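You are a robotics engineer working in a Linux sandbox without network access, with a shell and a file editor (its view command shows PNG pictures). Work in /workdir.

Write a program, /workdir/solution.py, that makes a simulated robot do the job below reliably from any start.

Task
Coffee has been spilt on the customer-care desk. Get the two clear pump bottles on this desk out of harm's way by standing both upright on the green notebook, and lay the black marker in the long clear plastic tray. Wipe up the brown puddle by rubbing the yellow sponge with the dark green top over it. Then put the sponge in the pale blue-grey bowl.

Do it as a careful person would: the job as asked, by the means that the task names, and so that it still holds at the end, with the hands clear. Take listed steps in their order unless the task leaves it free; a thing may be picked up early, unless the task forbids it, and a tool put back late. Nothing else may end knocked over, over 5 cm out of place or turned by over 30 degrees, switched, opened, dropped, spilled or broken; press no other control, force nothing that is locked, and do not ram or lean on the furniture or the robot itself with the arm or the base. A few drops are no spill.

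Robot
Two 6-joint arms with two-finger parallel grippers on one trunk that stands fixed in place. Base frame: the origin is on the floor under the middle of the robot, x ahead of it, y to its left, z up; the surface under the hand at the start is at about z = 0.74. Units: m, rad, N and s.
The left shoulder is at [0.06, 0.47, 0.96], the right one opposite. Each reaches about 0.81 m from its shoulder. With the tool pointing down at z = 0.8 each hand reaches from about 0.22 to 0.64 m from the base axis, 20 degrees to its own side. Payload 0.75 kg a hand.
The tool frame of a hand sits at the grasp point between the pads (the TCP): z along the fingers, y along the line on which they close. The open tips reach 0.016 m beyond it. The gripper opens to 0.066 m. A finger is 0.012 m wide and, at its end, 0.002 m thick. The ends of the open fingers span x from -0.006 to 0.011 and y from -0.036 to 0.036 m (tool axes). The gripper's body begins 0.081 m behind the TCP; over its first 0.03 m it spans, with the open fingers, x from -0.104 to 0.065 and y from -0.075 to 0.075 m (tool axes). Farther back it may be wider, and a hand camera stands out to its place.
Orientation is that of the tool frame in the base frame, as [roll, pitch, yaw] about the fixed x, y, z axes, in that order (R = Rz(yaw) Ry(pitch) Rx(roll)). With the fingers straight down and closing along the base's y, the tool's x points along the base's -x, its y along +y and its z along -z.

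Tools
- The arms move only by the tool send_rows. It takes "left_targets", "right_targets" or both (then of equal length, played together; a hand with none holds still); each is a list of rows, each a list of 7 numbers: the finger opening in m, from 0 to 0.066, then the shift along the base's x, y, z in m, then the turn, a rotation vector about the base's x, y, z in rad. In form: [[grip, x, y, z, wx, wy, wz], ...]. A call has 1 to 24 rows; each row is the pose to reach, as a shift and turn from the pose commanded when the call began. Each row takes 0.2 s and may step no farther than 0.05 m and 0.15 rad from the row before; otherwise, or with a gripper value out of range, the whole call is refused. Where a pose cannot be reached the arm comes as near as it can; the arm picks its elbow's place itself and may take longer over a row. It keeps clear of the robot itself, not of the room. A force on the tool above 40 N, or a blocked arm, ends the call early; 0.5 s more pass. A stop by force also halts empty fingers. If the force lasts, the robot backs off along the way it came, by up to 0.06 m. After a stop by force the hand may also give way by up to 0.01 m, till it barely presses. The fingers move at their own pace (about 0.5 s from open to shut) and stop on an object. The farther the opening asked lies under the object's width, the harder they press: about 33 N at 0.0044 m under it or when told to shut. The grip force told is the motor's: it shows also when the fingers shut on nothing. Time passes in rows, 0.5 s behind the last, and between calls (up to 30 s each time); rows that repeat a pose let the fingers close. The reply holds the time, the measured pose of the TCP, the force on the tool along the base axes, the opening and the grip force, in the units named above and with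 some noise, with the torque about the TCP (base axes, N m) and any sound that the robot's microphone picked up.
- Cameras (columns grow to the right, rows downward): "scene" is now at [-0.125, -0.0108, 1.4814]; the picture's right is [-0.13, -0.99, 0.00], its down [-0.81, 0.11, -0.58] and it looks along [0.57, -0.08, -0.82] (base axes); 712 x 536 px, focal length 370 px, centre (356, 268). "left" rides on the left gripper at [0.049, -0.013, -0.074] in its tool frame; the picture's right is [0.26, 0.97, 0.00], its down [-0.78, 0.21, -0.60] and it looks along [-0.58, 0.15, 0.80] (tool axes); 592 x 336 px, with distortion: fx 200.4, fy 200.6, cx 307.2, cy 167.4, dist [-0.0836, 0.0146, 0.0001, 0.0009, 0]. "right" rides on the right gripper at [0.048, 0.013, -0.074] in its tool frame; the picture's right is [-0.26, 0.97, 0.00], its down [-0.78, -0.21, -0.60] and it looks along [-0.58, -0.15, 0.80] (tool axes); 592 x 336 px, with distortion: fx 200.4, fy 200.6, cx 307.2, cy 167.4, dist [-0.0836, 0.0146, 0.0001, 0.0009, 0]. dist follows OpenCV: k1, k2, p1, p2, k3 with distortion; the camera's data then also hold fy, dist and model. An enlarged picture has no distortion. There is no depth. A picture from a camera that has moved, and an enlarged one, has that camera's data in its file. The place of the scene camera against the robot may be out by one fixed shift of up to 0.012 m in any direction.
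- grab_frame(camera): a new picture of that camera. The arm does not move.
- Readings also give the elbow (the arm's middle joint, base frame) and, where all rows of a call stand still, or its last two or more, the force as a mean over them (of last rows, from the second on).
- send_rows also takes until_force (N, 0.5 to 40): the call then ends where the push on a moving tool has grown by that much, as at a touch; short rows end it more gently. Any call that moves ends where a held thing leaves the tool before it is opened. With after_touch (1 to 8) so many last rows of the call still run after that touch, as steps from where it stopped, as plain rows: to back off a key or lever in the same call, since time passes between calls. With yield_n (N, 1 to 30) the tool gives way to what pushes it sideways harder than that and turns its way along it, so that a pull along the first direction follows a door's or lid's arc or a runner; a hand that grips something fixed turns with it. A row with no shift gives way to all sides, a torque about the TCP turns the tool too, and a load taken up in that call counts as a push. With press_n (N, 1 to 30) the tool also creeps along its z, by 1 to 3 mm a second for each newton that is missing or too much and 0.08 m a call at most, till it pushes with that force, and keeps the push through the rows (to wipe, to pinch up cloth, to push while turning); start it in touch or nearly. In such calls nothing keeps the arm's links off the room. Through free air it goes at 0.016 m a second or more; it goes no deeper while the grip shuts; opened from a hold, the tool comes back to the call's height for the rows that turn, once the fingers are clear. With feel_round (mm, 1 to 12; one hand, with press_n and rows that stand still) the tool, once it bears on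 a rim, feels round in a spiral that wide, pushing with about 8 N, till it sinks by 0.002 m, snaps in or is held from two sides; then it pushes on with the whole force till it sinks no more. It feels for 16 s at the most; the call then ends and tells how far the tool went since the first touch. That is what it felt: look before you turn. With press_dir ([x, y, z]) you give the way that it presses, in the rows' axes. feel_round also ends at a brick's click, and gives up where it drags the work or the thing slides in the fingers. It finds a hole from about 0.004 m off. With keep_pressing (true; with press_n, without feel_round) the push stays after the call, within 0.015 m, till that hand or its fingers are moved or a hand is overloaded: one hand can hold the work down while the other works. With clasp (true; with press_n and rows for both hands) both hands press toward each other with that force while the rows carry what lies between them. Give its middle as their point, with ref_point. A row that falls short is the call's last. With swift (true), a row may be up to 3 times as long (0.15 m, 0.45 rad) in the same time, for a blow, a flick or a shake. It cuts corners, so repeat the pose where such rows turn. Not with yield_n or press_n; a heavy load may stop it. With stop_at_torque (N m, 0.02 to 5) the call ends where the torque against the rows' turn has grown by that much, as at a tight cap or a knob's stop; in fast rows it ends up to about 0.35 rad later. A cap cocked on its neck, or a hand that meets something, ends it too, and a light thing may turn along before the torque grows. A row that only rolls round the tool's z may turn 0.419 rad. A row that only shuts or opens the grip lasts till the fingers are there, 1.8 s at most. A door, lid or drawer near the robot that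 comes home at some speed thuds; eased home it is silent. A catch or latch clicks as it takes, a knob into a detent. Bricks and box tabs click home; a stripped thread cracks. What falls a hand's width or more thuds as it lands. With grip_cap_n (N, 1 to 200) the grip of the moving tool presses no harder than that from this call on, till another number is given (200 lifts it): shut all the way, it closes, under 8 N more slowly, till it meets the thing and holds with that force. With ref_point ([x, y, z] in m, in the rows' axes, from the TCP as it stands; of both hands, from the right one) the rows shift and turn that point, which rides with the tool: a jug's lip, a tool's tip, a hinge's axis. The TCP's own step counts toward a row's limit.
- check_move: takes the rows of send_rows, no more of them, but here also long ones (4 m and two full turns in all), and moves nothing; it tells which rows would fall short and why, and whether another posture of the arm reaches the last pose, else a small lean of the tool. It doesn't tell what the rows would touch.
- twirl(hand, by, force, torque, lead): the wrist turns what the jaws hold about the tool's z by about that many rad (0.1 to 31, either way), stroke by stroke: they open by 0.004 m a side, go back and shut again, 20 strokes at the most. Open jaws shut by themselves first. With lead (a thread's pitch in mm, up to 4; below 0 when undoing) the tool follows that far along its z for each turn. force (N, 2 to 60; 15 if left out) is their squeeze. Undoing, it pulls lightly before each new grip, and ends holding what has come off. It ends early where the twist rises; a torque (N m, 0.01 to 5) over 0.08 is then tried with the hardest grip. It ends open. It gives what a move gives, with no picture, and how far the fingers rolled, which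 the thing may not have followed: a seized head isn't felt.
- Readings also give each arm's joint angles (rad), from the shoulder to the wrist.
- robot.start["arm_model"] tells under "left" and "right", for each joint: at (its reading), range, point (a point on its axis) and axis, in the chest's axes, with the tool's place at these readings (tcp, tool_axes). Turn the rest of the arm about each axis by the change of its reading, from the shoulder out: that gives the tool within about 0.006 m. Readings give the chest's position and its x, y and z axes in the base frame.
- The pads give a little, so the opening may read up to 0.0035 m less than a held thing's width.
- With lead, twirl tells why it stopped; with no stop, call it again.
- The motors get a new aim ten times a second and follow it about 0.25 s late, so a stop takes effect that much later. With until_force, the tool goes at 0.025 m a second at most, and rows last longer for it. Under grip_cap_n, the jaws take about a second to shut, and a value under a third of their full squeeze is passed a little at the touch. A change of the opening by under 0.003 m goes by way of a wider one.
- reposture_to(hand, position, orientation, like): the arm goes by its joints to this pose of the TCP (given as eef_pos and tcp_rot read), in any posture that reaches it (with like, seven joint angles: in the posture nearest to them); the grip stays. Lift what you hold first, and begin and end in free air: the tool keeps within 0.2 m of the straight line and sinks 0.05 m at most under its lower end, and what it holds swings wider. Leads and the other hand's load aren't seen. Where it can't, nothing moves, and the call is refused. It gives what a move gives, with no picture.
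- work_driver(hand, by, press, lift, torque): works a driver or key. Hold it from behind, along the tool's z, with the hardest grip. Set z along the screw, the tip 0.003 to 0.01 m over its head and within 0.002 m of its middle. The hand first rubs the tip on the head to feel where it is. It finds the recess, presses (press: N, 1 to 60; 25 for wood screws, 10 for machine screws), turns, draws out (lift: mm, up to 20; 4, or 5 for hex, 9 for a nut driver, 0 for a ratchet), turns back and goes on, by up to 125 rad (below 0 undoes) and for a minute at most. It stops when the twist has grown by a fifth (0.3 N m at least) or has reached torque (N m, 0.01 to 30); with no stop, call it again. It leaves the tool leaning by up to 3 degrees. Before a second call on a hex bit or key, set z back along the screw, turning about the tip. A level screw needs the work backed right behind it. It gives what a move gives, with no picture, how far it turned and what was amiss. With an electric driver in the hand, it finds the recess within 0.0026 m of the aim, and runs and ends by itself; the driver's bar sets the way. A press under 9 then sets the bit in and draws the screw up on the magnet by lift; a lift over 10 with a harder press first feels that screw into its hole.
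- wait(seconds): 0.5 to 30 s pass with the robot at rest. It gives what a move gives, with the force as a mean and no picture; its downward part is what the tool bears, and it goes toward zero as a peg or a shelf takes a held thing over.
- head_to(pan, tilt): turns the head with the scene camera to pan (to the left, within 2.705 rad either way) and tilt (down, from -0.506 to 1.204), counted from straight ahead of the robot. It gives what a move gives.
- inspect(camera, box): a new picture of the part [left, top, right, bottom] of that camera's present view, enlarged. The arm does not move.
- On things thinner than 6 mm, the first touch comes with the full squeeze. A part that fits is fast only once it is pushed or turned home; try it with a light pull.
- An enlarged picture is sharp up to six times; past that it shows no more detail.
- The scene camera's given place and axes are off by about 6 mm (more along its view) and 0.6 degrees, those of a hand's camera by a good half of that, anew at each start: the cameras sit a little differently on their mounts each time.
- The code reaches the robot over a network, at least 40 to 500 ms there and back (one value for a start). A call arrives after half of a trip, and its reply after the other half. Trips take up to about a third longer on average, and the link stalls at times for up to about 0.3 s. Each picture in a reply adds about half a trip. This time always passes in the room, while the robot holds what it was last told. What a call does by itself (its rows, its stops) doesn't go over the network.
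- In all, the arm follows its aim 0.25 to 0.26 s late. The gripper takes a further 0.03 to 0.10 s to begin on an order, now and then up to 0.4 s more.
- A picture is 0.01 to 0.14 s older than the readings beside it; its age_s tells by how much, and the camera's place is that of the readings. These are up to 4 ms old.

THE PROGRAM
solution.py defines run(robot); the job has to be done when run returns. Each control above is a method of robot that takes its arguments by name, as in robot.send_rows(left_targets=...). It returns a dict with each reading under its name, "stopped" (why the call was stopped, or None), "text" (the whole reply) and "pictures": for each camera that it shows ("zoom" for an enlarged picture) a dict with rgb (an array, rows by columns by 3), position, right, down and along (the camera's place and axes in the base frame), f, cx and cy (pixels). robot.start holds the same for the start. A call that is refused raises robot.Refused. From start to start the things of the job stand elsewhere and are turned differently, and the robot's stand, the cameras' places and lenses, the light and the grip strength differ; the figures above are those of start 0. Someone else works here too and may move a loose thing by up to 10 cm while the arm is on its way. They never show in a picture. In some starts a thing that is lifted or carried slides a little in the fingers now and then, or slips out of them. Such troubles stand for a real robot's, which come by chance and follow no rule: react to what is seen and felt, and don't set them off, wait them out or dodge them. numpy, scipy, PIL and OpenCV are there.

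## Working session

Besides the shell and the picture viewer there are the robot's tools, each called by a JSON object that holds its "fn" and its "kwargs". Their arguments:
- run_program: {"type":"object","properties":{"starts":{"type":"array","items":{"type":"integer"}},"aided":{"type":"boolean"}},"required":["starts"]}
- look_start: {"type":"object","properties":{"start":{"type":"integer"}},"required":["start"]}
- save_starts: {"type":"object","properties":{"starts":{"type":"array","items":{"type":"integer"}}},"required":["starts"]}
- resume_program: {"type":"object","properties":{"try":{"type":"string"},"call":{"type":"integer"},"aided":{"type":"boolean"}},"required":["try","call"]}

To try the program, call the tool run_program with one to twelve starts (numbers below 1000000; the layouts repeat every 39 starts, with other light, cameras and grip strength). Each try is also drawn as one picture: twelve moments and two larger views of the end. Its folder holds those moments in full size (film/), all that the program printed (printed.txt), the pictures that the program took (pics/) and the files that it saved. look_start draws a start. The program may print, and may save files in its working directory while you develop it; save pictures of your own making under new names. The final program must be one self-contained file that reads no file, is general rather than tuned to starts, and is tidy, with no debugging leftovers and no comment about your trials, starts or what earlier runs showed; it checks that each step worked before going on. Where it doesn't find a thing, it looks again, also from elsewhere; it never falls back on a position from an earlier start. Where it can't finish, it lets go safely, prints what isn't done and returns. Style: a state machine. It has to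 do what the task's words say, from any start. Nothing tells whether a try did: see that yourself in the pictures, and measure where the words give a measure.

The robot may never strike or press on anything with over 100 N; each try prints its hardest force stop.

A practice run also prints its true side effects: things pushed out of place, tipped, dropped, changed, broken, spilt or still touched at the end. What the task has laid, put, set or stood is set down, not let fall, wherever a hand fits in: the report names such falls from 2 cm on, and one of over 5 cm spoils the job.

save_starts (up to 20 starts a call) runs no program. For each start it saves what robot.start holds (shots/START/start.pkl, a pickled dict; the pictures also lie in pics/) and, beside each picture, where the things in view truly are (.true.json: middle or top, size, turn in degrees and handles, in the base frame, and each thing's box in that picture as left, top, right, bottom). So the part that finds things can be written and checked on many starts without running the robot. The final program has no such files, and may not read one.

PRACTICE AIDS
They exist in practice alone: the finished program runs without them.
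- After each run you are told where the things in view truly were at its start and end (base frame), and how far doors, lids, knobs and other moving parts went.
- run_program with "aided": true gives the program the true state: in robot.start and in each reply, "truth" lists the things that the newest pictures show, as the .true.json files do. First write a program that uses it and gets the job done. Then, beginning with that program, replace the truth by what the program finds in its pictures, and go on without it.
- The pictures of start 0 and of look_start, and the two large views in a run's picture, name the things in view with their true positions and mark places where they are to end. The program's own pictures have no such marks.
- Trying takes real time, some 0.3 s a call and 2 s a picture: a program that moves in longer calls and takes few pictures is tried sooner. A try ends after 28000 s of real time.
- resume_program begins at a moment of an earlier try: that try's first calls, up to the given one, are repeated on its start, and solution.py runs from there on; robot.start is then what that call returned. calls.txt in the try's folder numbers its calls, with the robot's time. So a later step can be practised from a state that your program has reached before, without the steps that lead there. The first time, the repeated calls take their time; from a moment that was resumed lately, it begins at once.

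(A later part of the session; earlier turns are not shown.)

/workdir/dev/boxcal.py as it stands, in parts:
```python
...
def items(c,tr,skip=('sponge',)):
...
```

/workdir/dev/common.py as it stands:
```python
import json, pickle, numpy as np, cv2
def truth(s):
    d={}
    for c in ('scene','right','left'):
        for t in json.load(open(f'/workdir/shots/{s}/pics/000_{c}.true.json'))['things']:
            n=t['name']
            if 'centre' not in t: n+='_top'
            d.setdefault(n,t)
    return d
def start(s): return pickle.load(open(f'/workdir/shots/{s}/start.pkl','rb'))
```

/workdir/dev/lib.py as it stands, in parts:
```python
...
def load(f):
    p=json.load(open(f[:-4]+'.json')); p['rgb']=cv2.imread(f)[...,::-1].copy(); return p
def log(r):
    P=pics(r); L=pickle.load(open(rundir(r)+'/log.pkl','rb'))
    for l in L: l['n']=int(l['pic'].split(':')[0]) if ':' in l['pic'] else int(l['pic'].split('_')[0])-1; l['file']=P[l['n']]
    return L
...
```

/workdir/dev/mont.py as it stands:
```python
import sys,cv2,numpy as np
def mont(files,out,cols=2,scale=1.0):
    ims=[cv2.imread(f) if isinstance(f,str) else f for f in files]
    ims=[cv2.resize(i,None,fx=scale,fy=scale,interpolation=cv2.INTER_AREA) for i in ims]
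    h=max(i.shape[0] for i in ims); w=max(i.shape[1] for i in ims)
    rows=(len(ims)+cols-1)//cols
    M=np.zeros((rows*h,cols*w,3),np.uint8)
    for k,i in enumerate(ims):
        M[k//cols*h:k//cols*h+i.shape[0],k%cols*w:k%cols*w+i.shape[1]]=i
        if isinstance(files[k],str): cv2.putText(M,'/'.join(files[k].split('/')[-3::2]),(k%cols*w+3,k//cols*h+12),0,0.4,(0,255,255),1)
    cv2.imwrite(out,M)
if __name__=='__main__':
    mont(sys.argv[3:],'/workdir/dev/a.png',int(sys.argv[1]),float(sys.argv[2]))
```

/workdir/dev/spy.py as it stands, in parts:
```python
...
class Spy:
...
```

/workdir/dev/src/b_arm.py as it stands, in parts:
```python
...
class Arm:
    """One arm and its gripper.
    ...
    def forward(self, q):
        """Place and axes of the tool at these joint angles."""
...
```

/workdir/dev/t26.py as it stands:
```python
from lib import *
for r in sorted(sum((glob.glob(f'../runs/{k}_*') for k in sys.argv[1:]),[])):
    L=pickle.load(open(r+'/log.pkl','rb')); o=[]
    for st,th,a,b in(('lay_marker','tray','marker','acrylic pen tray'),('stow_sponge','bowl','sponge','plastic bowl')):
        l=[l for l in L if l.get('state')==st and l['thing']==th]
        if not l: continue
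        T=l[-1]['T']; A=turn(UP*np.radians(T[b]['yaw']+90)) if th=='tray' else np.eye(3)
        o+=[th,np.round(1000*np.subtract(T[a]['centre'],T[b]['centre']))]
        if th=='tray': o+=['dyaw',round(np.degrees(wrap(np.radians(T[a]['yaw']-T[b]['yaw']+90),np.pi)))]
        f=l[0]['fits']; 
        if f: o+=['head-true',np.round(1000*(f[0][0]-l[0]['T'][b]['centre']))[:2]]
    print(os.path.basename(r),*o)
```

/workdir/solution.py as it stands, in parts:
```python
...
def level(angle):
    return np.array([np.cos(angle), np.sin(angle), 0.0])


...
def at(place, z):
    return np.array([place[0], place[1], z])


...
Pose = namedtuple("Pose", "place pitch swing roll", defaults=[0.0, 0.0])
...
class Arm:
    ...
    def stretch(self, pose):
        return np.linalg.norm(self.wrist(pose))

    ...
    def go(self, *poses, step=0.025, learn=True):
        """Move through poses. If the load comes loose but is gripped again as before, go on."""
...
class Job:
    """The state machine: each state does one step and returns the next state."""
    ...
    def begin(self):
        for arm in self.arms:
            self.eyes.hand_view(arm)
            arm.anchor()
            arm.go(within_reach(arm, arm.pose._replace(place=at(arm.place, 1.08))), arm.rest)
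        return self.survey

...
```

```bash
cd /workdir/dev && python -c "
from lib import *
S=start(0)
for j in S['arm_model']['left']['joints'] if 'joints' in S['arm_model']['left'] else S['arm_model']['left']: print(j)
"; sed -n 186,226p ../runs/028_start19/out.txt | cut -c1-200; python t4.py 15 19 22 26 4
```

```text
at
range
point
axis
slides
tcp
tool_axes
135 STATE decide t=246 cpu 54
135 STATE fetch_sponge t=246 cpu 54
137   go r [ 0.2569 -0.0822  0.86  ] p80 s154 n3 err [-0.   1.   0.4] F [3.1, 5.5, -0.2] gap 0.0661 0.1
138  see 138:right sponge 0.90 [ 0.2567 -0.086   0.7616] h40 tilt2.1 [6. 8. 6.]
139   go r [ 0.2567 -0.086   0.8066] p80 s157 n1 err [ 0.3 -0.2 -0. ] F [0.6, 0.3, -2.7] gap 0.0661 0.1
140  see 140:right sponge 0.96 [ 0.2513 -0.0868  0.7618] h40 tilt2.3 [0. 7. 6.]
141   go r [ 0.2513 -0.0868  0.7918] p80 s157 n1 err [0.9 0.9 3.5] F [-5.1, -11.3, -0.8] gap 0.0661 0.0
142  see 142:right sponge 0.96 [ 0.2501 -0.0867  0.7621] h40 tilt2.2 [-1.  7.  6.]
142  shift [0.006  0.0066 0.    ]
143 TEXT right hand out of reach, approached as far as the arm can: row 9 (row 9: joint 6 at its end (1 is at the shoulder); short by 0.003 m and 0.035 rad)
144   go r [ 0.2577 -0.096   0.796 ] p80 s158 n1 err [-0.1  2.  -1.3] F [5.3, 8.0, -1.1] gap 0.0661 0.1
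145 TEXT right hand out of reach, approached as far as the arm can: row 4 (row 4: joint 6 at its end (1 is at the shoulder); short by 0.003 m and 0.035 rad)
146   go r [ 0.2577 -0.096   0.796 ] p80 s158 n1 err [-1.2  0.6 -0.8] F [1.7, 3.0, 0.0] gap 0.0661 0.0
147 TEXT right hand out of reach, approached as far as the arm can: row 3 (row 3: joint 6 at its end (1 is at the shoulder); short by 0.005 m and 0.017 rad)
147 SETBACK Refused('row 1 steps farther than a row can; nothing moved')
147 STATE recover t=273 cpu 55
148   go r [ 0.2573 -0.0965  0.7896] p80 s157 n1 err [-0.3  0.  -0.6] F [0.5, 0.0, 5.0] gap 0.0661 0.0
149  jaws 0.066 gap 0.0661 0.0
151   go r [ 0.2753 -0.1     0.8562] p80 s157 n1 err [-2.3 -2.5 -9.4] F [2.4, 4.7, 0.2] gap 0.0661 0.0
151 STATE survey t=280 cpu 55
153   go r [ 0.33 -0.52  1.08] p90 s0 n3 err [-2.  -0.4  0. ] F [-1.7, 0.9, -1.6] gap 0.0661 0.0
155  find bottle True 0.83 0.68 [0.2688 0.1696 0.91  ] h20 tilt0.0 [ 10.  18. -16.]
155  find notebook True 0.39 [0.2918 0.1096 0.752 ] h112 tilt0.0 [ 4. 11.  6.]
155  find marker True 0.81 [ 0.3612 -0.441   0.749 ] h174 tilt0.0 [-3. -1. -4.]
155  find tray True 0.95 [ 0.3553 -0.4369  0.788 ] h-3 tilt0.0 [ 2. -1. 24.]
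155  find sponge True 0.89 [ 0.2501 -0.0867  0.772 ] h37 tilt0.0 [-1.  7. 16.]
155  find bowl True 0.85 [ 0.2923 -0.2697  0.796 ] h-36 tilt0.0 [-1.  4. 28.]
155 STATE decide t=289 cpu 59
155 STATE fetch_sponge t=289 cpu 59
156   go r [ 0.2421 -0.0927  0.86  ] p90 s-27 n3 err [ 1.1 -0.4 -1.9] F [2.6, 4.3, -3.1] gap 0.0661 0.0
157  see 157:right sponge 0.96 [ 0.2552 -0.0817  0.7696] h40 tilt1.7 [ 4. 12. 14.]
158   go r [ 0.2552 -0.0817  0.8146] p90 s-23 n1 err [ 1.2  0.5 -0.3] F [1.0, 3.1, -2.0] gap 0.0661 0.1
159  see 159:right sponge 0.96 [ 0.2519 -0.0833  0.7674] h40 tilt1.8 [ 1. 11. 11.]
160   go r [ 0.2519 -0.0833  0.7974] p90 s-23 n1 err [-1.2 -1.4 -2.8] F [-2.1, -6.8, -3.0] gap 0.0661 0.0
161  see 161:right sponge 0.96 [ 0.2495 -0.0833  0.7674] h41 tilt2.1 [-1. 11. 11.]
161  shift [0.0055 0.01   0.    ]
162   go r [ 0.2596 -0.0905  0.801 ] p90 s-22 n1 err [-0.6 -0.3 -1.3] F [1.3, 2.5, -3.1] gap 0.0661 0.0
163 MOVED sponge [0.251, -0.094, 0.756] [0.242, -0.084, 0.759] None
164   go r [ 0.244  -0.0722  0.7634] p90 s-25 n4 err [0.2 3.5 3.6] F [0.9, 4.7, 0.0] gap 0.0661 0.1
165 TEXT stopped in row 2 (right hand): the held thing left the tool; the commanded pose is now the measured one
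166  jaws 0.046 gap 0.0473 4.3
15 l 42 c 0.9 in0.057 r0.64>0.34 st0.500 | r 20 c 1.7 in0.045 r0.68>0.75 st0.563 d0.111 | mk r 90 sw  61 c 0.3 r0 | sp r 80 sw   2 c 1.9 4s
19 r 30 c 0.0 in0.057 r0.60>0.64 st0.474 | r 30 c 0.0 in0.057 r0.66>0.59 st0.488 d0.099 | mk r 90 sw  70 c 0.3 r0 | sp r 80 sw 154 c 1.3 3s
22 l 30 c 0.0 in0.057 r0.65>0.41 st0.478 | r 30 c 0.7 in0.057 r0.69>0.70 st0.534 d0.099 | mk r 90 sw  66 c 0.3 r0 | sp r 90 sw -53 c 1.8 3s
26 l 30 c 0.4 in0.057 r0.62>0.39 st0.450 | l 42 c 7.4 in0.057 r0.71>0.35 st0.567 d0.099 | mk r 90 sw  56 c 0.3 r0 | sp l 60 sw -71 c 8.2 4s
 4 l 30 c 0.0 in0.057 r0.61>0.42 st0.442 | l 42 c 3.3 in0.057 r0.70>0.37 st0.559 d0.099 | mk r 90 sw  61 c 0.3 r0 | sp r 70 sw -72 c 6.2 4s
```

```bash
cd /workdir/dev && sed -n 136,180p ../runs/028_start22/out.txt | cut -c1-200; grep -n "see.*bottle\|jaws\|STATE.*bottle" ../runs/028_start22/out.txt | head -24| cut -c1-160
```

```text
98   go r [0.2931 0.178  0.9668] p30 s0 n1 err [-0.5  0.2 -1.9] F [-4.3, -8.9, -6.5] gap 0.0194 33.1
99   go r [0.2931 0.178  0.9618] p30 s0 n1 err [-0.6  0.4 -0.4] F [-0.1, 5.1, -3.2] gap 0.0194 33.1
100   go r [0.2931 0.178  0.9568] p30 s0 n1 err [0.5 0.7 4.5] F [-1.8, -6.5, -5.7] gap 0.0194 32.8
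101   go r [0.2936 0.1787 0.9613] p30 s0 n1 err [-0.8  0.3  0.3] F [-1.5, 0.4, -5.6] gap 0.0194 33.1
101  lower True [0.2928 0.179  0.9616]
102   go r [0.2928 0.179  0.9616] p30 s0 n1 err [0.5 0.1 0.4] F [1.4, 0.0, -2.5] gap 0.0194 32.8
103  jaws 0.066 gap 0.0659 0.0
104   go r [0.2703 0.1144 1.0033] p29 s0 n1 err [-0.   0.6  6.5] F [0.6, 1.9, -2.0] gap 0.0659 0.1
104 STATE survey t=174 cpu 39
106   go r [ 0.33 -0.52  1.08] p90 s0 n3 err [0.4 0.7 4.5] F [-1.7, 2.0, -2.5] gap 0.0659 0.3
108  find bottle True 0.88 0.53 [0.3068 0.183  0.91  ] h22 tilt0.0 [-4. 12. -8.]
108  find notebook True 0.69 [0.3264 0.2148 0.752 ] h34 tilt0.0 [-11.   5.   6.]
108  find marker True 0.83 [ 0.4743 -0.2873  0.749 ] h-89 tilt0.0 [-6. -4.  0.]
108  find tray True 1.00 [ 0.3981 -0.3804  0.788 ] h-180 tilt0.0 [-5. -0. 24.]
108  find sponge True 0.96 [ 0.3041 -0.0287  0.772 ] h-172 tilt0.0 [-10.   5.  16.]
108  find bowl True 0.82 [ 0.3423 -0.2189  0.796 ] h-25 tilt0.0 [-8.  3. 28.]
108 STATE decide t=180 cpu 44
108 STATE fetch_marker t=180 cpu 44
109 MOVED plastic bowl [0.35, -0.222, 0.768] [0.387, -0.243, 0.768] 0
110   go r [ 0.4747 -0.3073  0.85  ] p90 s70 n3 err [0.2 0.3 1.5] F [0.6, -0.1, -1.3] gap 0.0396 0.0
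111  see 111:right marker 0.86 [ 0.4833 -0.2875  0.7419] h-88 tilt0.6 [ 3. -4. -7.]
112   go r [ 0.4833 -0.2875  0.815 ] p90 s68 n1 err [ 1.3 -0.5  1. ] F [0.3, 0.8, -2.5] gap 0.0396 0.1
113  see 113:right marker 0.87 [ 0.482  -0.2888  0.7448] h-88 tilt0.2 [ 2. -6. -4.]
114   go r [ 0.482  -0.2888  0.79  ] p90 s69 n1 err [2.6 1.  2.3] F [7.1, 3.3, -0.8] gap 0.0396 0.0
115  see 115:right marker 0.85 [ 0.4807 -0.2878  0.7457] h-88 tilt1.0 [ 1. -5. -3.]
115  shift [-0.0086  0.0042  0.    ]
116 MOVED plastic bowl [0.387, -0.243, 0.768] [0.375, -0.236, 0.768] 0
116   go r [ 0.4807 -0.2878  0.7607] p90 s68 n1 err [3.1 1.6 2.5] F [8.8, 2.6, -0.8] gap 0.0396 0.0
117   go r [ 0.4807 -0.2878  0.7557] p90 s68 n1 err [1.5 1.  1.9] F [-1.5, 0.0, -1.9] gap 0.0396 0.0
118   go r [ 0.4807 -0.2878  0.7507] p90 s68 n1 err [2.6 1.5 5.5] F [-3.4, -0.6, 2.9] gap 0.0392 0.1
119   go r [ 0.4833 -0.2863  0.7562] p90 s68 n1 err [0.2 1.2 2.3] F [-0.2, 0.1, -0.1] gap 0.0396 0.0
119  lower True [ 0.4835 -0.2851  0.7585]
120  jaws 0.0 gap 0.0155 33.0
120 STATE lay_marker t=206 cpu 44
121   go r [ 0.4835 -0.2846  0.7786] p89 s68 n1 err [ 1.2  0.6 -0.1] F [8.1, 3.8, -2.9] gap 0.0155 32.5
122  moved tray False 0.97 [ 0.4046 -0.3809  0.788 ] h-180 tilt0.0 [ 2. -1. 24.]
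124   go r [ 0.4046 -0.3809  0.825 ] p89 s-14 n3 err [ 2.1 -0.4  1.2] F [10.3, 1.2, -0.3] gap 0.0155 32.8
125  moved tray False 0.61 [ 0.4046 -0.3809  0.788 ] h-180 tilt0.0 [ 2. -1. 24.]
126   go r [ 0.4046 -0.3809  0.8135] p89 s-14 n1 err [ 1.7 -0.4  0.4] F [2.6, -0.3, -3.1] gap 0.0155 32.8
127   go r [ 0.4046 -0.3809  0.7915] p89 s-14 n1 err [ 1.7 -0.7  0.9] F [-0.1, 0.3, -2.5] gap 0.0155 33.3
128   go r [ 0.4046 -0.3809  0.7865] p89 s-14 n1 err [0.6 0.2 1. ] F [-2.8, -0.2, -2.5] gap 0.0155 33.3
129   go r [ 0.4046 -0.3809  0.7815] p89 s-14 n1 err [ 0.3 -0.2  0.1] F [2.4, 0.6, -2.0] gap 0.0155 33.3
130   go r [ 0.4046 -0.3809  0.7765] p89 s-14 n1 err [ 0.6 -0.3  0.2] F [6.8, 1.4, -3.4] gap 0.0155 33.2
131   go r [ 0.4046 -0.3809  0.7745] p89 s-14 n1 err [1.3 0.2 2. ] F [2.0, 1.5, -0.9] gap 0.0155 33.0
132   go r [ 0.4059 -0.3807  0.7765] p89 s-14 n1 err [-0.1  0.   0.1] F [3.0, 1.4, -3.1] gap 0.0155 32.6
14:11 STATE fetch_bottle t=14 cpu 21
20:17  see 017:left bottle 0.81 [0.5287 0.027  0.9218] h-49 tilt2.7 [16. 18.  9.]
22:19  see 019:left bottle 0.74 [0.5263 0.025  0.9211] h-40 tilt2.3 [13. 16.  8.]
25:22  see 022:left bottle 0.72 [0.5247 0.0231 0.9206] h-38 tilt2.4 [12. 14.  8.]
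27:24  see 024:left bottle 0.74 [0.5243 0.0232 0.9206] h-36 tilt3.1 [11. 14.  8.]
30:26  jaws 0.0 gap 0.031 32.7
31:26 STATE carry_bottle t=58 cpu 26
33:28  see 028:left bottle 0.67 [0.5293 0.0162 0.9198] h-51 tilt2.0 [10. 11.  6.]
36:30  see 030:left bottle 0.69 [0.5267 0.0157 0.9447] h-45 tilt2.3 [ 9. 12.  7.]
41:34  see 034:left bottle 0.72 [0.5056 0.0523 0.9441] h-43 tilt2.6 [10. 11.  6.]
44:36  see 036:left bottle 0.69 [0.4865 0.0865 0.9471] h11 tilt2.4 [ 9. 10.  6.]
47:38  see 038:left bottle 0.69 [0.4649 0.1232 0.9481] h-26 tilt2.2 [ 9. 12.  6.]
50:40  see 040:left bottle 0.69 [0.4455 0.1592 0.95  ] h-3 tilt3.1 [10. 12.  6.]
53:42  see 042:left bottle 0.70 [0.4233 0.194  0.9473] h11 tilt2.0 [ 8. 12.  5.]
56:44  see 044:left bottle 0.70 [0.4045 0.2302 0.95  ] h12 tilt2.7 [ 8. 11.  5.]
59:45 STATE stand_bottle t=82 cpu 29
67:52  jaws 0.066 gap 0.0659 0.0
78:56 STATE fetch_bottle t=103 cpu 33
84:62  see 062:right bottle 0.87 [ 0.6114 -0.0537  0.9099] h28 tilt3.0 [-9.  9.  5.]
86:64  see 064:right bottle 0.88 [ 0.6112 -0.056   0.9099] h-12 tilt3.9 [-9.  7.  5.]
88:66  see 066:right bottle 0.87 [ 0.6106 -0.0546  0.9102] h30 tilt3.0 [-9.  8.  5.]
91:68  jaws 0.0 gap 0.0313 32.9
92:68 STATE carry_bottle t=124 cpu 36
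94:70  see 070:right bottle 0.83 [ 0.5973 -0.0677  0.9108] h6 tilt2.2 [-6.  9.  6.]
```

```bash
cd /workdir/dev && sed -n 92,136p ../runs/028_start22/out.txt | cut -c1-170; sed -n 11,30p ../runs/028_start22/out.txt | cut -c1-170;  python -c "
from lib import *
S=start(0)
print(S['arm_model']['left']['range'])
"
```

```text
68 STATE carry_bottle t=124 cpu 36
69   go r [ 0.5947 -0.0697  0.9225] p30 s0 n2 err [-1.6 -1.4 -8.4] F [-4.2, -3.1, -4.5] gap 0.0313 33.2
70  see 070:right bottle 0.83 [ 0.5973 -0.0677  0.9108] h6 tilt2.2 [-6.  9.  6.]
70  sag 0.0000 0.0313
71   go r [ 0.5931 -0.0711  0.9425] p30 s0 n2 err [-0.2  0.4  4.3] F [7.3, 6.9, 0.3] gap 0.0198 33.1
72  see 072:right bottle 0.75 [ 0.5956 -0.07    0.9092] h28 tilt1.1 [-2. 11.  4.]
72  sag 0.0343 0.0198
73   go r [ 0.5931 -0.0711  0.9768] p30 s0 n2 err [-0.4  0.8 -9.5] F [-0.3, 1.3, -7.3] gap 0.0198 33.3
74  see 074:right bottle 0.76 [ 0.5951 -0.0701  0.9293] h-20 tilt1.1 [-3. 10.  4.]
74  sag 0.0346 0.0198
75  moved bottle False 0.06 0.62 [ 0.6108 -0.0546  0.91  ] h-10 tilt0.0 [ 13.  25. -15.]
76  moved notebook False 0.76 [0.3264 0.2148 0.752 ] h34 tilt0.0 [-11.   5.   6.]
77   go r [ 0.5627 -0.0454  0.9771] p30 s0 n2 err [ 0.1 -0.6 -7.7] F [3.4, 2.6, -6.7] gap 0.0198 33.4
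78  see 078:right bottle 0.76 [ 0.5651 -0.046   0.9319] h10 tilt1.8 [-4. 10.  4.]
78  sag 0.0342 0.0198
79   go r [ 0.5328 -0.0206  0.9767] p30 s0 n2 err [-0.3 -0.7 -5.3] F [6.5, 8.2, -2.8] gap 0.0198 33.0
80  see 080:right bottle 0.77 [ 0.5353 -0.0212  0.9336] h-8 tilt1.6 [-4. 10.  4.]
80  sag 0.0344 0.0198
81   go r [0.5028 0.0043 0.9769] p30 s0 n2 err [-0.7 -1.4 -3.3] F [-2.1, -2.1, -5.9] gap 0.0198 32.5
82  see 082:right bottle 0.77 [0.5052 0.0035 0.9361] h2 tilt2.0 [-4. 11.  4.]
82  sag 0.0342 0.0198
83   go r [0.4729 0.0291 0.9767] p30 s0 n2 err [-0.2  0.3  1. ] F [5.6, 4.7, -4.1] gap 0.0198 33.0
84  see 084:right bottle 0.76 [0.4755 0.0301 0.94  ] h2 tilt1.4 [-5. 10.  4.]
84  sag 0.0344 0.0198
85   go r [0.4429 0.054  0.9769] p30 s0 n2 err [ 1.1 -0.8 -5.7] F [3.9, 7.0, -4.0] gap 0.0198 33.2
86  see 086:right bottle 0.74 [0.447  0.0546 0.9337] h-3 tilt1.4 [-4. 11.  4.]
86  sag 0.0342 0.0198
87   go r [0.4129 0.0789 0.9767] p30 s0 n2 err [ 0.4 -0.1 -2.3] F [5.1, 7.1, -2.7] gap 0.0198 33.2
88  see 088:right bottle 0.74 [0.4162 0.0805 0.9366] h-1 tilt1.5 [-5. 12.  5.]
88  sag 0.0345 0.0198
89   go r [0.383  0.1037 0.977 ] p30 s0 n2 err [-1.7  0.6 -2.3] F [-1.6, -0.2, -5.5] gap 0.0198 33.0
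90  see 090:right bottle 0.76 [0.3839 0.1062 0.9369] h1 tilt1.7 [-5. 11.  4.]
90  sag 0.0345 0.0198
91   go r [0.353  0.1286 0.977 ] p30 s0 n2 err [-0.1 -2.3 -2.3] F [-4.0, -8.2, -7.2] gap 0.0198 33.3
92  see 092:right bottle 0.75 [0.3546 0.1285 0.9371] h5 tilt0.1 [-6. 10.  4.]
92  sag 0.0343 0.0198
93   go r [0.323  0.1534 0.9768] p30 s0 n2 err [-0.3 -0.   0.1] F [1.2, 0.6, -5.0] gap 0.0198 32.7
94  see 094:right bottle 0.78 [0.3276 0.1543 0.9394] h-1 tilt2.9 [-4. 10.  4.]
94  sag 0.0342 0.0198
95   go r [0.2931 0.1783 0.9767] p30 s0 n2 err [ 0.  -0.3 -3. ] F [-5.4, -10.7, -8.8] gap 0.0194 33.3
96  see 096:right bottle 0.72 [0.2963 0.1791 0.9361] h-6 tilt2.2 [-6. 10.  5.]
96  sag 0.0343 0.0194
97  moved notebook False 0.57 [0.3264 0.2148 0.752 ] h34 tilt0.0 [-11.   5.   6.]
97 STATE stand_bottle t=161 cpu 39
98   go r [0.2931 0.178  0.9668] p30 s0 n1 err [-0.5  0.2 -1.9] F [-4.3, -8.9, -6.5] gap 0.0194 33.1
11  puddle 010:zoom (1108, array([ 0.442 , -0.0828,  0.74  ]))
11  puddle 011:zoom None
11 STATE decide t=14 cpu 21
11 STATE fetch_bottle t=14 cpu 21
12   go l [0.4647 0.0729 0.999 ] p30 s0 n3 err [-1.6  1.4  0.8] F [-0.2, 0.7, -1.7] gap 0.0659 0.1
13  moved bottle False 0.69 0.71 [0.5261 0.0127 0.91  ] h1 tilt0.0 [13.  4. -3.]
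14  moved bottle False 0.69 0.68 [0.5261 0.0127 0.91  ] h1 tilt0.0 [13.  4. -3.]
15   go l [0.4718 0.0659 0.934 ] p30 s0 n1 err [-0.2  2.2 -2.2] F [-4.2, 4.9, -3.1] gap 0.0659 0.0
16   go l [0.4825 0.0554 0.914 ] p30 s0 n1 err [-0.2 -0.4 -1.9] F [-3.6, 1.3, 0.0] gap 0.0659 0.0
17  see 017:left bottle 0.81 [0.5287 0.027  0.9218] h-49 tilt2.7 [16. 18.  9.]
18   go l [0.5098 0.0448 0.9258] p30 s0 n1 err [ 1.4  0.2 -0.1] F [3.2, -2.6, -0.9] gap 0.0659 0.1
19  see 019:left bottle 0.74 [0.5263 0.025  0.9211] h-40 tilt2.3 [13. 16.  8.]
20   go l [0.5256 0.0257 0.9251] p30 s0 n1 err [1.9 0.8 0.2] F [7.6, -5.0, -0.2] gap 0.0659 0.0
21   go l [0.5256 0.0257 0.9251] p30 s0 n1 err [ 0.4  0.5 -0.8] F [1.3, -1.1, -1.6] gap 0.0659 0.1
22  see 022:left bottle 0.72 [0.5247 0.0231 0.9206] h-38 tilt2.4 [12. 14.  8.]
23   go l [0.5239 0.0238 0.9246] p30 s0 n1 err [-0.   0.2 -0.1] F [4.7, -4.2, -1.0] gap 0.0659 0.0
24  see 024:left bottle 0.74 [0.5243 0.0232 0.9206] h-36 tilt3.1 [11. 14.  8.]
25  moved bottle False 0.25 0.68 [0.5261 0.0127 0.91  ] h1 tilt0.0 [13.  4. -3.]
25  shift [0.0099 0.0107 0.    ]
26  jaws 0.0 gap 0.031 32.7
[[-3.05433, 3.05433], [-1.81514, 1.22173], [0.0, 0.0], [0.03491, 3.10669], [-3.05433, 3.05433], [-1.8326, 2.19911], [-3.05433, 3.05433]]
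```

```bash
cd /workdir/dev && python -c "
from lib import *
L=pickle.load(open('../runs/028_start22/log.pkl','rb'))
last=None
for l in L:
    T=l.get('T')
    if not T or 'front sanitizer bottle pump' not in T: continue
    p=T['front sanitizer bottle pump']; b=T['front sanitizer bottle']
    k=(p['centre'],{k:v for k,v in p.items() if k not in('centre','corners','box','handles','name','size')},b['centre'],b['yaw'])
    if k!=last: print(l['pic'],l['state'],*k)
    last=k
" | cut -c1-220; sed -n 59,72p ../runs/028_start22/out.txt | cut -c1-150
```

```text
010:zoom survey [0.51, 0.006, 0.95] {'moves': 'slides', 'axis': [0.0, 0.0, -1.0], 'now': -0.0, 'shut_open': [0.0, 0.013]} [0.513, 0.009, 0.835] 3.0
028:left carry_bottle [0.516, 0.001, 0.951] {'moves': 'slides', 'axis': [-0.03, 0.02, -1.0], 'now': -0.0, 'shut_open': [0.0, 0.013]} [0.515, 0.007, 0.835] 10.0
030:left carry_bottle [0.515, 0.001, 0.975] {'moves': 'slides', 'axis': [-0.04, 0.03, -1.0], 'now': -0.0, 'shut_open': [0.0, 0.013]} [0.513, 0.008, 0.86] 11.0
032:zoom carry_bottle [0.515, 0.001, 0.975] {'moves': 'slides', 'axis': [-0.03, 0.03, -1.0], 'now': -0.0, 'shut_open': [0.0, 0.013]} [0.513, 0.008, 0.86] 11.0
034:left carry_bottle [0.494, 0.038, 0.975] {'moves': 'slides', 'axis': [-0.04, 0.03, -1.0], 'now': -0.0, 'shut_open': [0.0, 0.013]} [0.492, 0.044, 0.86] 11.0
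036:left carry_bottle [0.475, 0.073, 0.978] {'moves': 'slides', 'axis': [-0.03, 0.02, -1.0], 'now': -0.0, 'shut_open': [0.0, 0.013]} [0.474, 0.078, 0.863] 12.0
038:left carry_bottle [0.453, 0.108, 0.979] {'moves': 'slides', 'axis': [-0.04, 0.01, -1.0], 'now': -0.0, 'shut_open': [0.0, 0.013]} [0.451, 0.113, 0.864] 13.0
040:left carry_bottle [0.434, 0.143, 0.981] {'moves': 'slides', 'axis': [-0.03, 0.0, -1.0], 'now': -0.0, 'shut_open': [0.0, 0.013]} [0.432, 0.148, 0.866] 15.0
042:left carry_bottle [0.412, 0.178, 0.979] {'moves': 'slides', 'axis': [-0.04, 0.01, -1.0], 'now': -0.0, 'shut_open': [0.0, 0.013]} [0.41, 0.183, 0.864] 16.0
044:left carry_bottle [0.395, 0.215, 0.982] {'moves': 'slides', 'axis': [-0.04, 0.0, -1.0], 'now': -0.0, 'shut_open': [0.0, 0.013]} [0.392, 0.219, 0.867] 19.0
055:zoom survey [0.386, 0.209, 0.963] {'moves': 'slides', 'axis': [0.0, 0.0, -1.0], 'now': -0.0, 'shut_open': [0.0, 0.013]} [0.387, 0.212, 0.848] 26.0
45 STATE stand_bottle t=82 cpu 29
46   go l [0.3982 0.2379 0.975 ] p30 s0 n1 err [ 0.7  0.5 -0.5] F [5.8, -2.8, -2.9] gap 0.0187 32.6
47   go l [0.3982 0.2379 0.97  ] p30 s0 n1 err [ 0.3 -0.9  0.8] F [3.0, -3.9, -4.9] gap 0.0187 32.8
48   go l [0.3982 0.2379 0.965 ] p30 s0 n1 err [ 0.  -1.1  2.4] F [0.6, -2.2, -3.8] gap 0.0187 33.0
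49   go l [0.3982 0.2379 0.96  ] p30 s0 n1 err [ 1.9 -0.6  4.9] F [4.3, -0.7, 0.7] gap 0.0184 32.3
50   go l [0.4001 0.2373 0.9649] p29 s0 n1 err [0.3 0.  0.7] F [0.8, 0.8, -4.6] gap 0.0184 32.9
50  lower True [0.4004 0.2373 0.9656]
51   go l [0.4004 0.2373 0.9656] p29 s0 n1 err [ 0.2 -0.1  0.4] F [3.7, -0.6, -4.0] gap 0.0184 32.7
52  jaws 0.066 gap 0.0659 0.0
53   go l [0.3433 0.2763 1.0054] p29 s0 n1 err [-0.5 -1.1  3. ] F [-0.6, 0.8, -1.0] gap 0.0659 0.1
53 STATE survey t=98 cpu 30
54   go l [0.33 0.52 1.08] p90 s0 n3 err [0.2 0.5 0.8] F [-0.7, -1.6, -3.8] gap 0.0659 0.0
56  find bottle True 0.73 0.58 [ 0.6358 -0.0486  0.91  ] h-10 tilt0.0 [16. 14.  5.]
56  find notebook True 0.78 [0.3514 0.2208 0.752 ] h34 tilt0.0 [14. 11.  6.]
```

View /workdir/runs/028_start22/film.png

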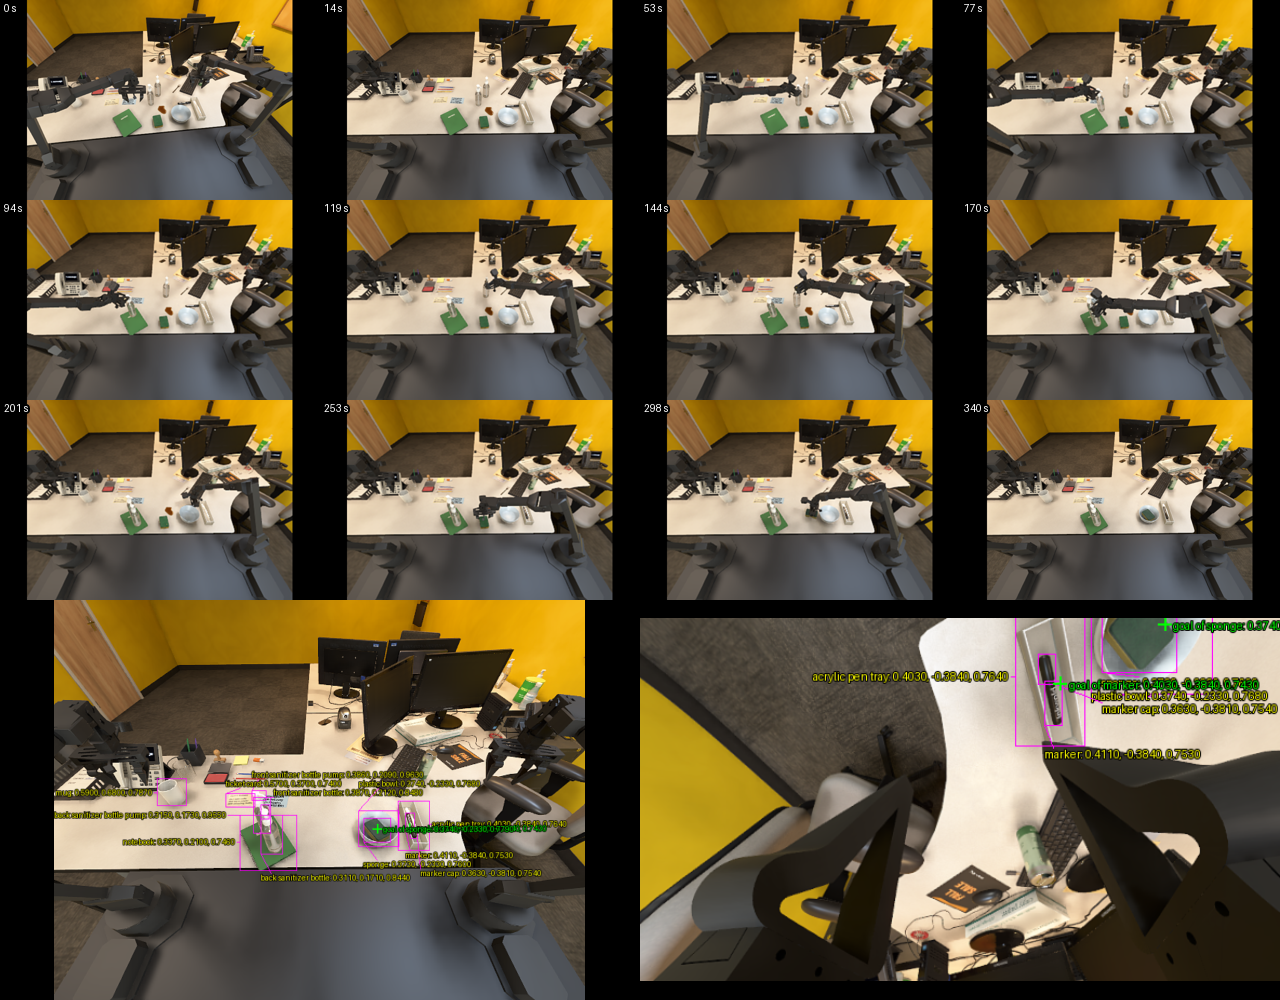

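```bash
cd /workdir/dev && sed -n 30,42p ../runs/028_start22/out.txt | cut -c1-150; grep -c "sag 0.0[1-9]" ../runs/02[0-8]*/out.txt | grep -v ":0"; cat pv.py; python pv.py 028_start22 3 0.72 24 28 30 66 70 72
```

```text
26  jaws 0.0 gap 0.031 32.7
26 STATE carry_bottle t=58 cpu 26
27   go l [0.5237 0.0239 0.9535] p30 s0 n2 err [0.8 0.6 2.2] F [-0.8, 2.3, 0.5] gap 0.0191 33.0
28  see 028:left bottle 0.67 [0.5293 0.0162 0.9198] h-51 tilt2.0 [10. 11.  6.]
28  sag 0.0320 0.0191
29   go l [0.5237 0.0239 0.9855] p30 s0 n2 err [-1.2 -0.4 -5.2] F [-0.2, -0.4, -6.4] gap 0.0187 33.0
30  see 030:left bottle 0.69 [0.5267 0.0157 0.9447] h-45 tilt2.3 [ 9. 12.  7.]
30  sag 0.0317 0.0187
31  moved bottle False 0.25 0.69 [0.536  0.0234 0.91  ] h1 tilt0.0 [ 18.  19. -28.]
32  moved notebook False 0.90 [0.3514 0.2208 0.752 ] h34 tilt0.0 [14. 11.  6.]
33   go l [0.5018 0.0591 0.9852] p30 s0 n2 err [-0.8  0.9 -5.5] F [4.8, -4.4, -2.7] gap 0.0187 33.4
34  see 034:left bottle 0.72 [0.5056 0.0523 0.9441] h-43 tilt2.6 [10. 11.  6.]
34  sag 0.0317 0.0187
../runs/023_start5/out.txt:9
../runs/025_start32/out.txt:10
../runs/028_start22/out.txt:20
from lib import *
P=pics(sys.argv[1]); ims=[]
for n in sys.argv[4:]:
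    im=cv2.imread(P[int(n)]); cv2.putText(im,n,(5,25),0,.9,(0,255,255),2); ims.append(im)
mont(ims,'a.png',int(sys.argv[2]),float(sys.argv[3]))
```

View /workdir/dev/a.png

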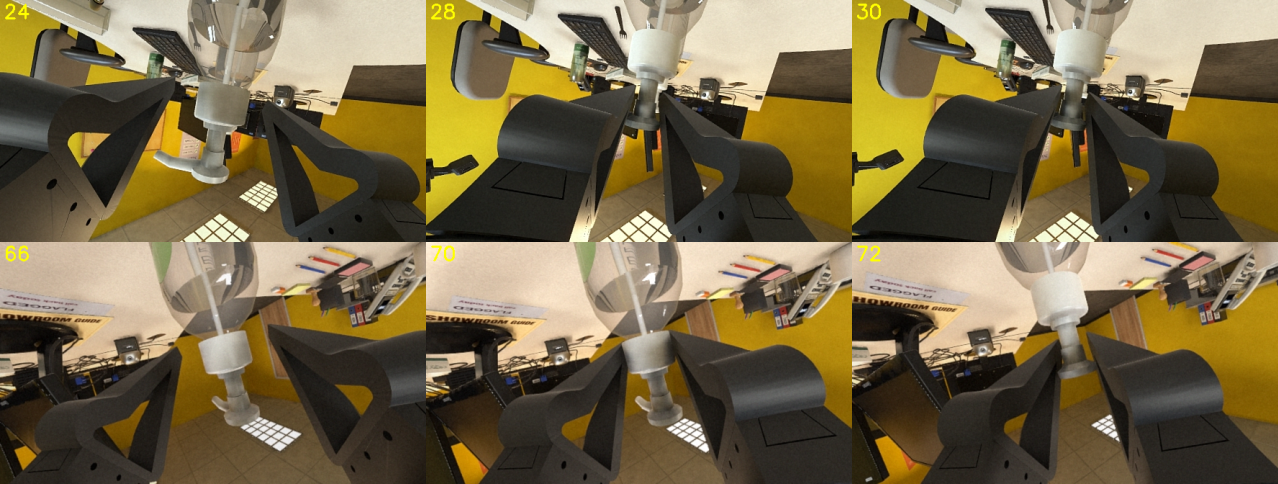

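```bash
cd /workdir/dev && for r in 023_start5 025_start32; do echo $r; grep "sag\|STATE carry\|jaws 0.0 \|TEXT" ../runs/$r/out.txt | cut -c1-110 | awk '{printf "%s | ", $0} END{print ""}'; done
```

```text
023_start5
38  jaws 0.0 gap 0.0313 31.8 | 38 STATE carry_bottle t=86 cpu 32 | 40  sag 0.0000 0.0313 | 44  sag 0.0000 0.0313 | 46  sag 0.0379 0.0313 | 48  sag 0.0379 0.0313 | 50  sag 0.0379 0.0313 | 52  sag 0.0379 0.0313 | 54  sag 0.0379 0.0313 | 56  sag 0.0002 0.0313 | 58  sag 0.0002 0.0313 | 60  sag 0.0008 0.0313 | 85  jaws 0.0 gap 0.0315 31.8 | 85 STATE carry_bottle t=156 cpu 39 | 87  sag 0.0000 0.0315 | 91  sag 0.0000 0.0315 | 93  sag 0.0000 0.0315 | 95  sag 0.0000 0.0315 | 97  sag 0.0000 0.0315 | 99  sag 0.0000 0.0315 | 101  sag 0.0379 0.0315 | 103  sag 0.0379 0.0315 | 105  sag 0.0379 0.0315 | 107  sag 0.0379 0.0315 | 109  sag 0.0000 0.0315 | 111  sag 0.0000 0.0315 | 136  jaws 0.0 gap 0.0156 31.5 | 165 TEXT stopped in row 2 (right hand): the held thing left the tool; the commanded pose is now the measured o | 166 TEXT stopped in row 2 (right hand): the held thing left the tool; the commanded pose is now the measured o | 167 TEXT stopped in row 2 (right hand): the held thing left the tool; the commanded pose is now the measured o | 168 TEXT stopped in row 2 (right hand): the held thing left the tool; the commanded pose is now the measured o | 
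025_start32
23  jaws 0.0 gap 0.0312 31.6 | 23 STATE carry_bottle t=54 cpu 27 | 25  sag 0.0001 0.0312 | 29  sag 0.0003 0.0312 | 31  sag 0.0007 0.0312 | 33  sag 0.0006 0.0312 | 35  sag 0.0004 0.0312 | 37  sag 0.0058 0.0308 | 39  sag 0.0060 0.0308 | 41  sag 0.0059 0.0308 | 43  sag 0.0057 0.0308 | 45  sag 0.0057 0.0308 | 69  jaws 0.0 gap 0.0304 32.4 | 69 STATE carry_bottle t=123 cpu 37 | 71  sag 0.0013 0.0304 | 75  sag 0.0014 0.0304 | 77  sag 0.0283 0.0179 | 79  sag 0.0263 0.0118 | 81  sag 0.0258 0.0118 | 83  sag 0.0263 0.0118 | 85  sag 0.0262 0.0118 | 87  sag 0.0255 0.0118 | 89  sag 0.0264 0.0118 | 91  sag 0.0267 0.0118 | 93  sag 0.0263 0.0118 | 95  sag 0.0265 0.0118 | 122  jaws 0.0 gap 0.0156 32.1 | 152 TEXT stopped in row 2 (right hand): the held thing left the tool; the commanded pose is now the measured o | 153 TEXT stopped in row 2 (right hand): the held thing left the tool; the commanded pose is now the measured o | 154 TEXT stopped in row 2 (right hand): the held thing left the tool; the commanded pose is now the measured o | 155 TEXT stopped in row 2 (right hand): the held thing left the tool; the commanded pose is now the measured o | 156 TEXT stopped in row 2 (right hand): the held thing left the tool; the commanded pose is now the measured o | 157 TEXT stopped in row 2 (right hand): the held thing left the tool; the commanded pose is now the measured o | 158 TEXT stopped in row 2 (right hand): the held thing left the tool; the commanded pose is now the measured o | 159 TEXT stopped in row 2 (right hand): the held thing left the tool; the commanded pose is now the measured o | 
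```

```bash
cd /workdir/dev && cat > probe8.py <<'EOF'

def run(robot):
    global SPY
    SPY=Spy(robot); J=Job(SPY); J.begin()
    for arm,b in ((J.arms[0],-0.6),):
      for pitch in (30,20):
        p=np.radians(pitch)
        arm.go(Pose(at(arm.shoulder+.42*level(b),1.02),p))
        for r in (.40,.35,.32,.29,.26,.23,.20):
            pose=Pose(at(arm.shoulder+r*level(b),.93),p)
            try: arm.go(pose,step=.01)
            except Exception as e: print('EXC',e); break
            t=SPY.last['text']
            print(pitch,r,'st %.3f'%arm.stretch(pose),np.round(1000*(arm.place-pose.place),1),arm.posture,SPY.last['left_elbow'],SPY.last['left_ft_force'],[l for l in t.split('\n') if 'reach' in l])
            if np.linalg.norm(arm.place-pose.place)>.015: break
EOF
cat src/*.py spy.py probe8.py > ../solution.py
```

```text
(no output)
```

{"fn": "run_program", "kwargs": {"starts": [15], "aided": true}}

```text
start 15: the program ran to its end; ended at 49 s after 20 calls; force stops 0; side effects: sponge was laid on the spill, not wiped over it; picture: runs/029_start15/film.png
truly, at the start (base frame, m): front sanitizer bottle middle [0.547, 0.059, 0.835], turned 172.0 degrees; notebook middle [0.331, 0.297, 0.746], turned -51.0 degrees; back sanitizer bottle middle [0.576, -0.034, 0.831], turned 124.0 degrees; marker middle [0.48, -0.233, 0.749], turned -180.0 degrees; acrylic pen tray top [0.402, -0.33, 0.743], turned 180.0 degrees; sponge middle [0.281, 0.074, 0.756]; plastic bowl middle [0.322, -0.164, 0.768], turned 88.0 degrees; front sanitizer bottle pump middle [0.55, 0.061, 0.95], slid to -0.0 (shut 0.0, open 0.013); back sanitizer bottle pump middle [0.573, -0.031, 0.942], slid to -0.0 (shut 0.0, open 0.013); extension card middle [0.56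, 0.26, 0.74], turned -94.0 degrees; ticket card middle [0.57, 0.42, 0.74], turned -87.0 degrees; acrylic pen tray middle [0.402, -0.33, 0.764], turned 180.0 degrees; marker cap middle [0.479, -0.281, 0.75], turned -180.0 degrees
truly, at the end (base frame, m): front sanitizer bottle middle [0.547, 0.059, 0.835], turned 172.0 degrees; notebook middle [0.331, 0.297, 0.746], turned -51.0 degrees; back sanitizer bottle middle [0.576, -0.034, 0.831], turned 124.0 degrees; marker middle [0.48, -0.233, 0.749], turned -180.0 degrees; acrylic pen tray top [0.402, -0.33, 0.743], turned 180.0 degrees; sponge middle [0.281, 0.074, 0.756]; plastic bowl middle [0.322, -0.164, 0.768], turned 88.0 degrees; extension card middle [0.56, 0.26, 0.74], turned -94.0 degrees; front sanitizer bottle pump middle [0.55, 0.061, 0.95], slid to -0.0 (shut 0.0, open 0.013); acrylic pen tray middle [0.402, -0.33, 0.764], turned 180.0 degrees; ticket card middle [0.57, 0.42, 0.74], turned -87.0 degrees; marker cap middle [0.479, -0.281, 0.75], turned -180.0 degrees; back sanitizer bottle pump middle [0.573, -0.031, 0.942], slid to -0.0 (shut 0.0, open 0.013)
truly, parts that move: front sanitizer bottle pump slides from 0 (shut) to 13 (open) mm: -0 at the start, -0 to -0 on the way, -0 at the end; back sanitizer bottle pump slides from 0 (shut) to 13 (open) mm: -0 at the start, -0 to -0 on the way, -0 at the end
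30 0.4 st 0.237 [-0.   0.2  1.6] [ 0.599 -0.073  0.     2.531 -0.003 -0.363  0.003] [0.091, 0.449, 1.264] [0.7, 0.8, -0.7] []
30 0.35 st 0.190 [ 1.7  0.8 -0.8] [ 0.592 -0.216  0.     2.698 -0.014 -0.389  0.009] [0.0548, 0.4729, 1.2659] [5.6, -4.0, -6.0] []
30 0.32 st 0.163 [-0.9  0.1  0.5] [ 0.606 -0.337  0.     2.796  0.016 -0.367 -0.012] [0.0251, 0.4949, 1.263] [0.6, -2.4, -1.7] []
30 0.29 st 0.136 [ 0.4 -0.3 -1. ] [ 0.602 -0.457  0.     2.885  0.009 -0.333 -0.003] [-0.005, 0.515, 1.2549] [4.2, -0.9, -3.1] []
30 0.26 st 0.112 [ 0.   0.1 -0.2] [ 0.6   -0.635  0.     2.967  0.003 -0.234 -0.003] [-0.0469, 0.5438, 1.237] [3.4, -3.9, -5.5] []
30 0.23 st 0.090 [ 4.2 -2.7  6.2] [ 0.599 -0.862  0.     3.009 -0.016 -0.047  0.014] [-0.096, 0.5759, 1.2008] [4.7, -3.8, -8.4] []
30 0.2 st 0.075 [ 6.  -4.3 21.5] [ 0.609 -1.183  0.     3.012 -0.031  0.267  0.038] [-0.1492, 0.6161, 1.1279] [-3.6, 3.3, -4.4] []
20 0.4 st 0.216 [ 0.1  1.2 -0.2] [ 0.595  0.012  0.     2.611 -0.007 -0.698  0.003] [0.112, 0.435, 1.2591] [-1.3, 0.8, 0.3] []
20 0.35 st 0.167 [0.7 0.4 1.5] [ 0.595 -0.115  0.     2.78  -0.005 -0.754  0.003] [0.08, 0.456, 1.265] [2.6, -4.3, -2.9] []
20 0.32 st 0.138 [-0.7 -0.3 -0.3] [ 0.604 -0.206  0.     2.88   0.005 -0.752 -0.005] [0.057, 0.472, 1.2661] [3.8, -5.7, -11.0] []
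20 0.29 st 0.109 [1.4 0.2 1.7] [ 0.593 -0.323  0.     2.972 -0.009 -0.735  0.007] [0.0281, 0.492, 1.2631] [0.4, 2.7, 5.5] []
20 0.26 st 0.082 [12.6 -9.3  7.9] [ 0.606 -0.457  0.     3.009  0.009 -0.634 -0.005] [-0.005, 0.515, 1.255] [5.2, -3.2, -6.8] []
```

```bash
cd /workdir/dev && cat > t27.py <<'EOF'
from lib import *
class R: start=start(0); Refused=KeyError
A={s:Arm(R,s) for s in('left','right')}
for r in sorted(sum((glob.glob(f'../runs/{k}_*') for k in sys.argv[1:]),[])):
    M=[m for m in pickle.load(open(r+'/mov.pkl','rb')) if 'end' in m and m['learn'] and not m['adrift']]
    for side in A:
        m=[x for x in M if x['side']==side]
        if len(m)<8: continue
        E=np.array([x['end']-x['path'][-1] for x in m]); P=np.array([A[side].forward(x['end'])[0]-A[side].forward(x['path'][-1])[0] for x in m])
        print(os.path.basename(r),side[0],len(m),'medabs mrad',np.round(1000*np.median(abs(E),0),1),'pos mm med %.1f p90 %.1f max %.1f'%tuple(1000*np.percentile(np.linalg.norm(P,axis=1),[50,90,100])),'learnt',np.round(1000*m[-1]['learnt'][:,[0,1,2,4]]).ravel())
EOF
python t27.py 028; python t26.py 028
```

```text
028_start11 r 54 medabs mrad [1.2 2.  2.8 0.  3.  0. ] pos mm med 1.8 p90 3.5 max 7.0 learnt [ 0.  1. -1.  3. -1. -1.  0.  2.]
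028_start12 r 51 medabs mrad [0.7 2.2 2.2 0.  2.9 0. ] pos mm med 1.3 p90 3.7 max 6.1 learnt [ 1.  1.  0.  3.  0.  0. -4. -1.]
028_start13 r 56 medabs mrad [1.1 2.3 2.6 0.  3.8 0. ] pos mm med 1.8 p90 4.3 max 7.7 learnt [-1. -2.  0.  2.  1.  3. -0.  1.]
028_start15 l 72 medabs mrad [1.4 2.1 3.3 0.  2.4 0. ] pos mm med 1.7 p90 3.1 max 8.2 learnt [ 0. -4. -2. -4. -1.  2. -3.  1.]
028_start16 r 60 medabs mrad [1.6 2.8 3.2 0.  3.3 0. ] pos mm med 2.3 p90 4.3 max 6.5 learnt [-1.  2.  1.  2. -1.  3. -0.  2.]
028_start18 r 57 medabs mrad [1.3 2.3 3.3 0.  2.4 0. ] pos mm med 2.3 p90 4.4 max 7.8 learnt [-2.  0.  1.  6. -2.  0.  2. -3.]
028_start19 r 61 medabs mrad [1.3 2.5 3.6 0.  3.5 0. ] pos mm med 2.3 p90 3.9 max 8.2 learnt [-0. -2. -3.  2.  0.  1. -2. 10.]
028_start21 l 15 medabs mrad [1.9 3.1 1.6 0.  2.1 0. ] pos mm med 2.0 p90 4.2 max 6.5 learnt [-2. -6. -0. -4. -1.  1. -3.  1.]
028_start21 r 38 medabs mrad [1.1 2.7 3.3 0.  3.6 1. ] pos mm med 1.9 p90 3.9 max 7.8 learnt [-0. -1. -3.  1. -0.  5. -6.  6.]
028_start22 l 18 medabs mrad [1.6 2.7 1.5 0.  3.6 0. ] pos mm med 2.0 p90 3.9 max 5.6 learnt [-0. -6. -0. -2.  0.  0. -4. -0.]
028_start22 r 37 medabs mrad [1.3 2.5 1.8 0.  3.6 0.4] pos mm med 2.0 p90 5.5 max 9.6 learnt [-0.  1. -3. -2.  1. -1.  1.  2.]
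028_start23 r 51 medabs mrad [1.2 3.4 2.9 0.  3.  0. ] pos mm med 2.4 p90 4.8 max 8.6 learnt [ 2. -1. -3.  5.  1. -0. -1.  2.]
028_start11 tray [ 7. -2. 54.] dyaw 2 head-true [-1. -2.] bowl [-3.  0. 63.] head-true [-3.  4.]
028_start12 tray [15.  0. 55.] dyaw 2 head-true [ 7. -1.] bowl [-1.  3. 65.] head-true [-0.  2.]
028_start13 tray [ 7.  0. 55.] dyaw 3 head-true [-2. -0.] bowl [-4. -3. 64.] head-true [-3.  1.]
028_start15
028_start16 tray [ 8.  0. 54.] dyaw 4 head-true [ 1. -1.] bowl [-5. -4. 68.] head-true [-2. -1.]
028_start18 tray [14. -4. 51.] dyaw 1 head-true [ 4. -4.] bowl [-1. -3. 64.] head-true [ 3. -2.]
028_start19 tray [ 8. -4. 49.] dyaw 0 head-true [ 0. -3.] bowl [-12.  -5.  59.] head-true [-1.  7.]
028_start21 tray [13. -9. 56.] dyaw -1 head-true [ 0. -9.] bowl [ 1. -4. 66.] head-true [ 2. -6.]
028_start22 tray [ 9. -3. 53.] dyaw 0 head-true [ 1. -1.] bowl [ 2.  1. 64.] head-true [3. 5.]
028_start23 tray [14. -4. 53.] dyaw 1 head-true [ 5. -3.] bowl [-3. -2. 63.] head-true [ 1. -1.]
```

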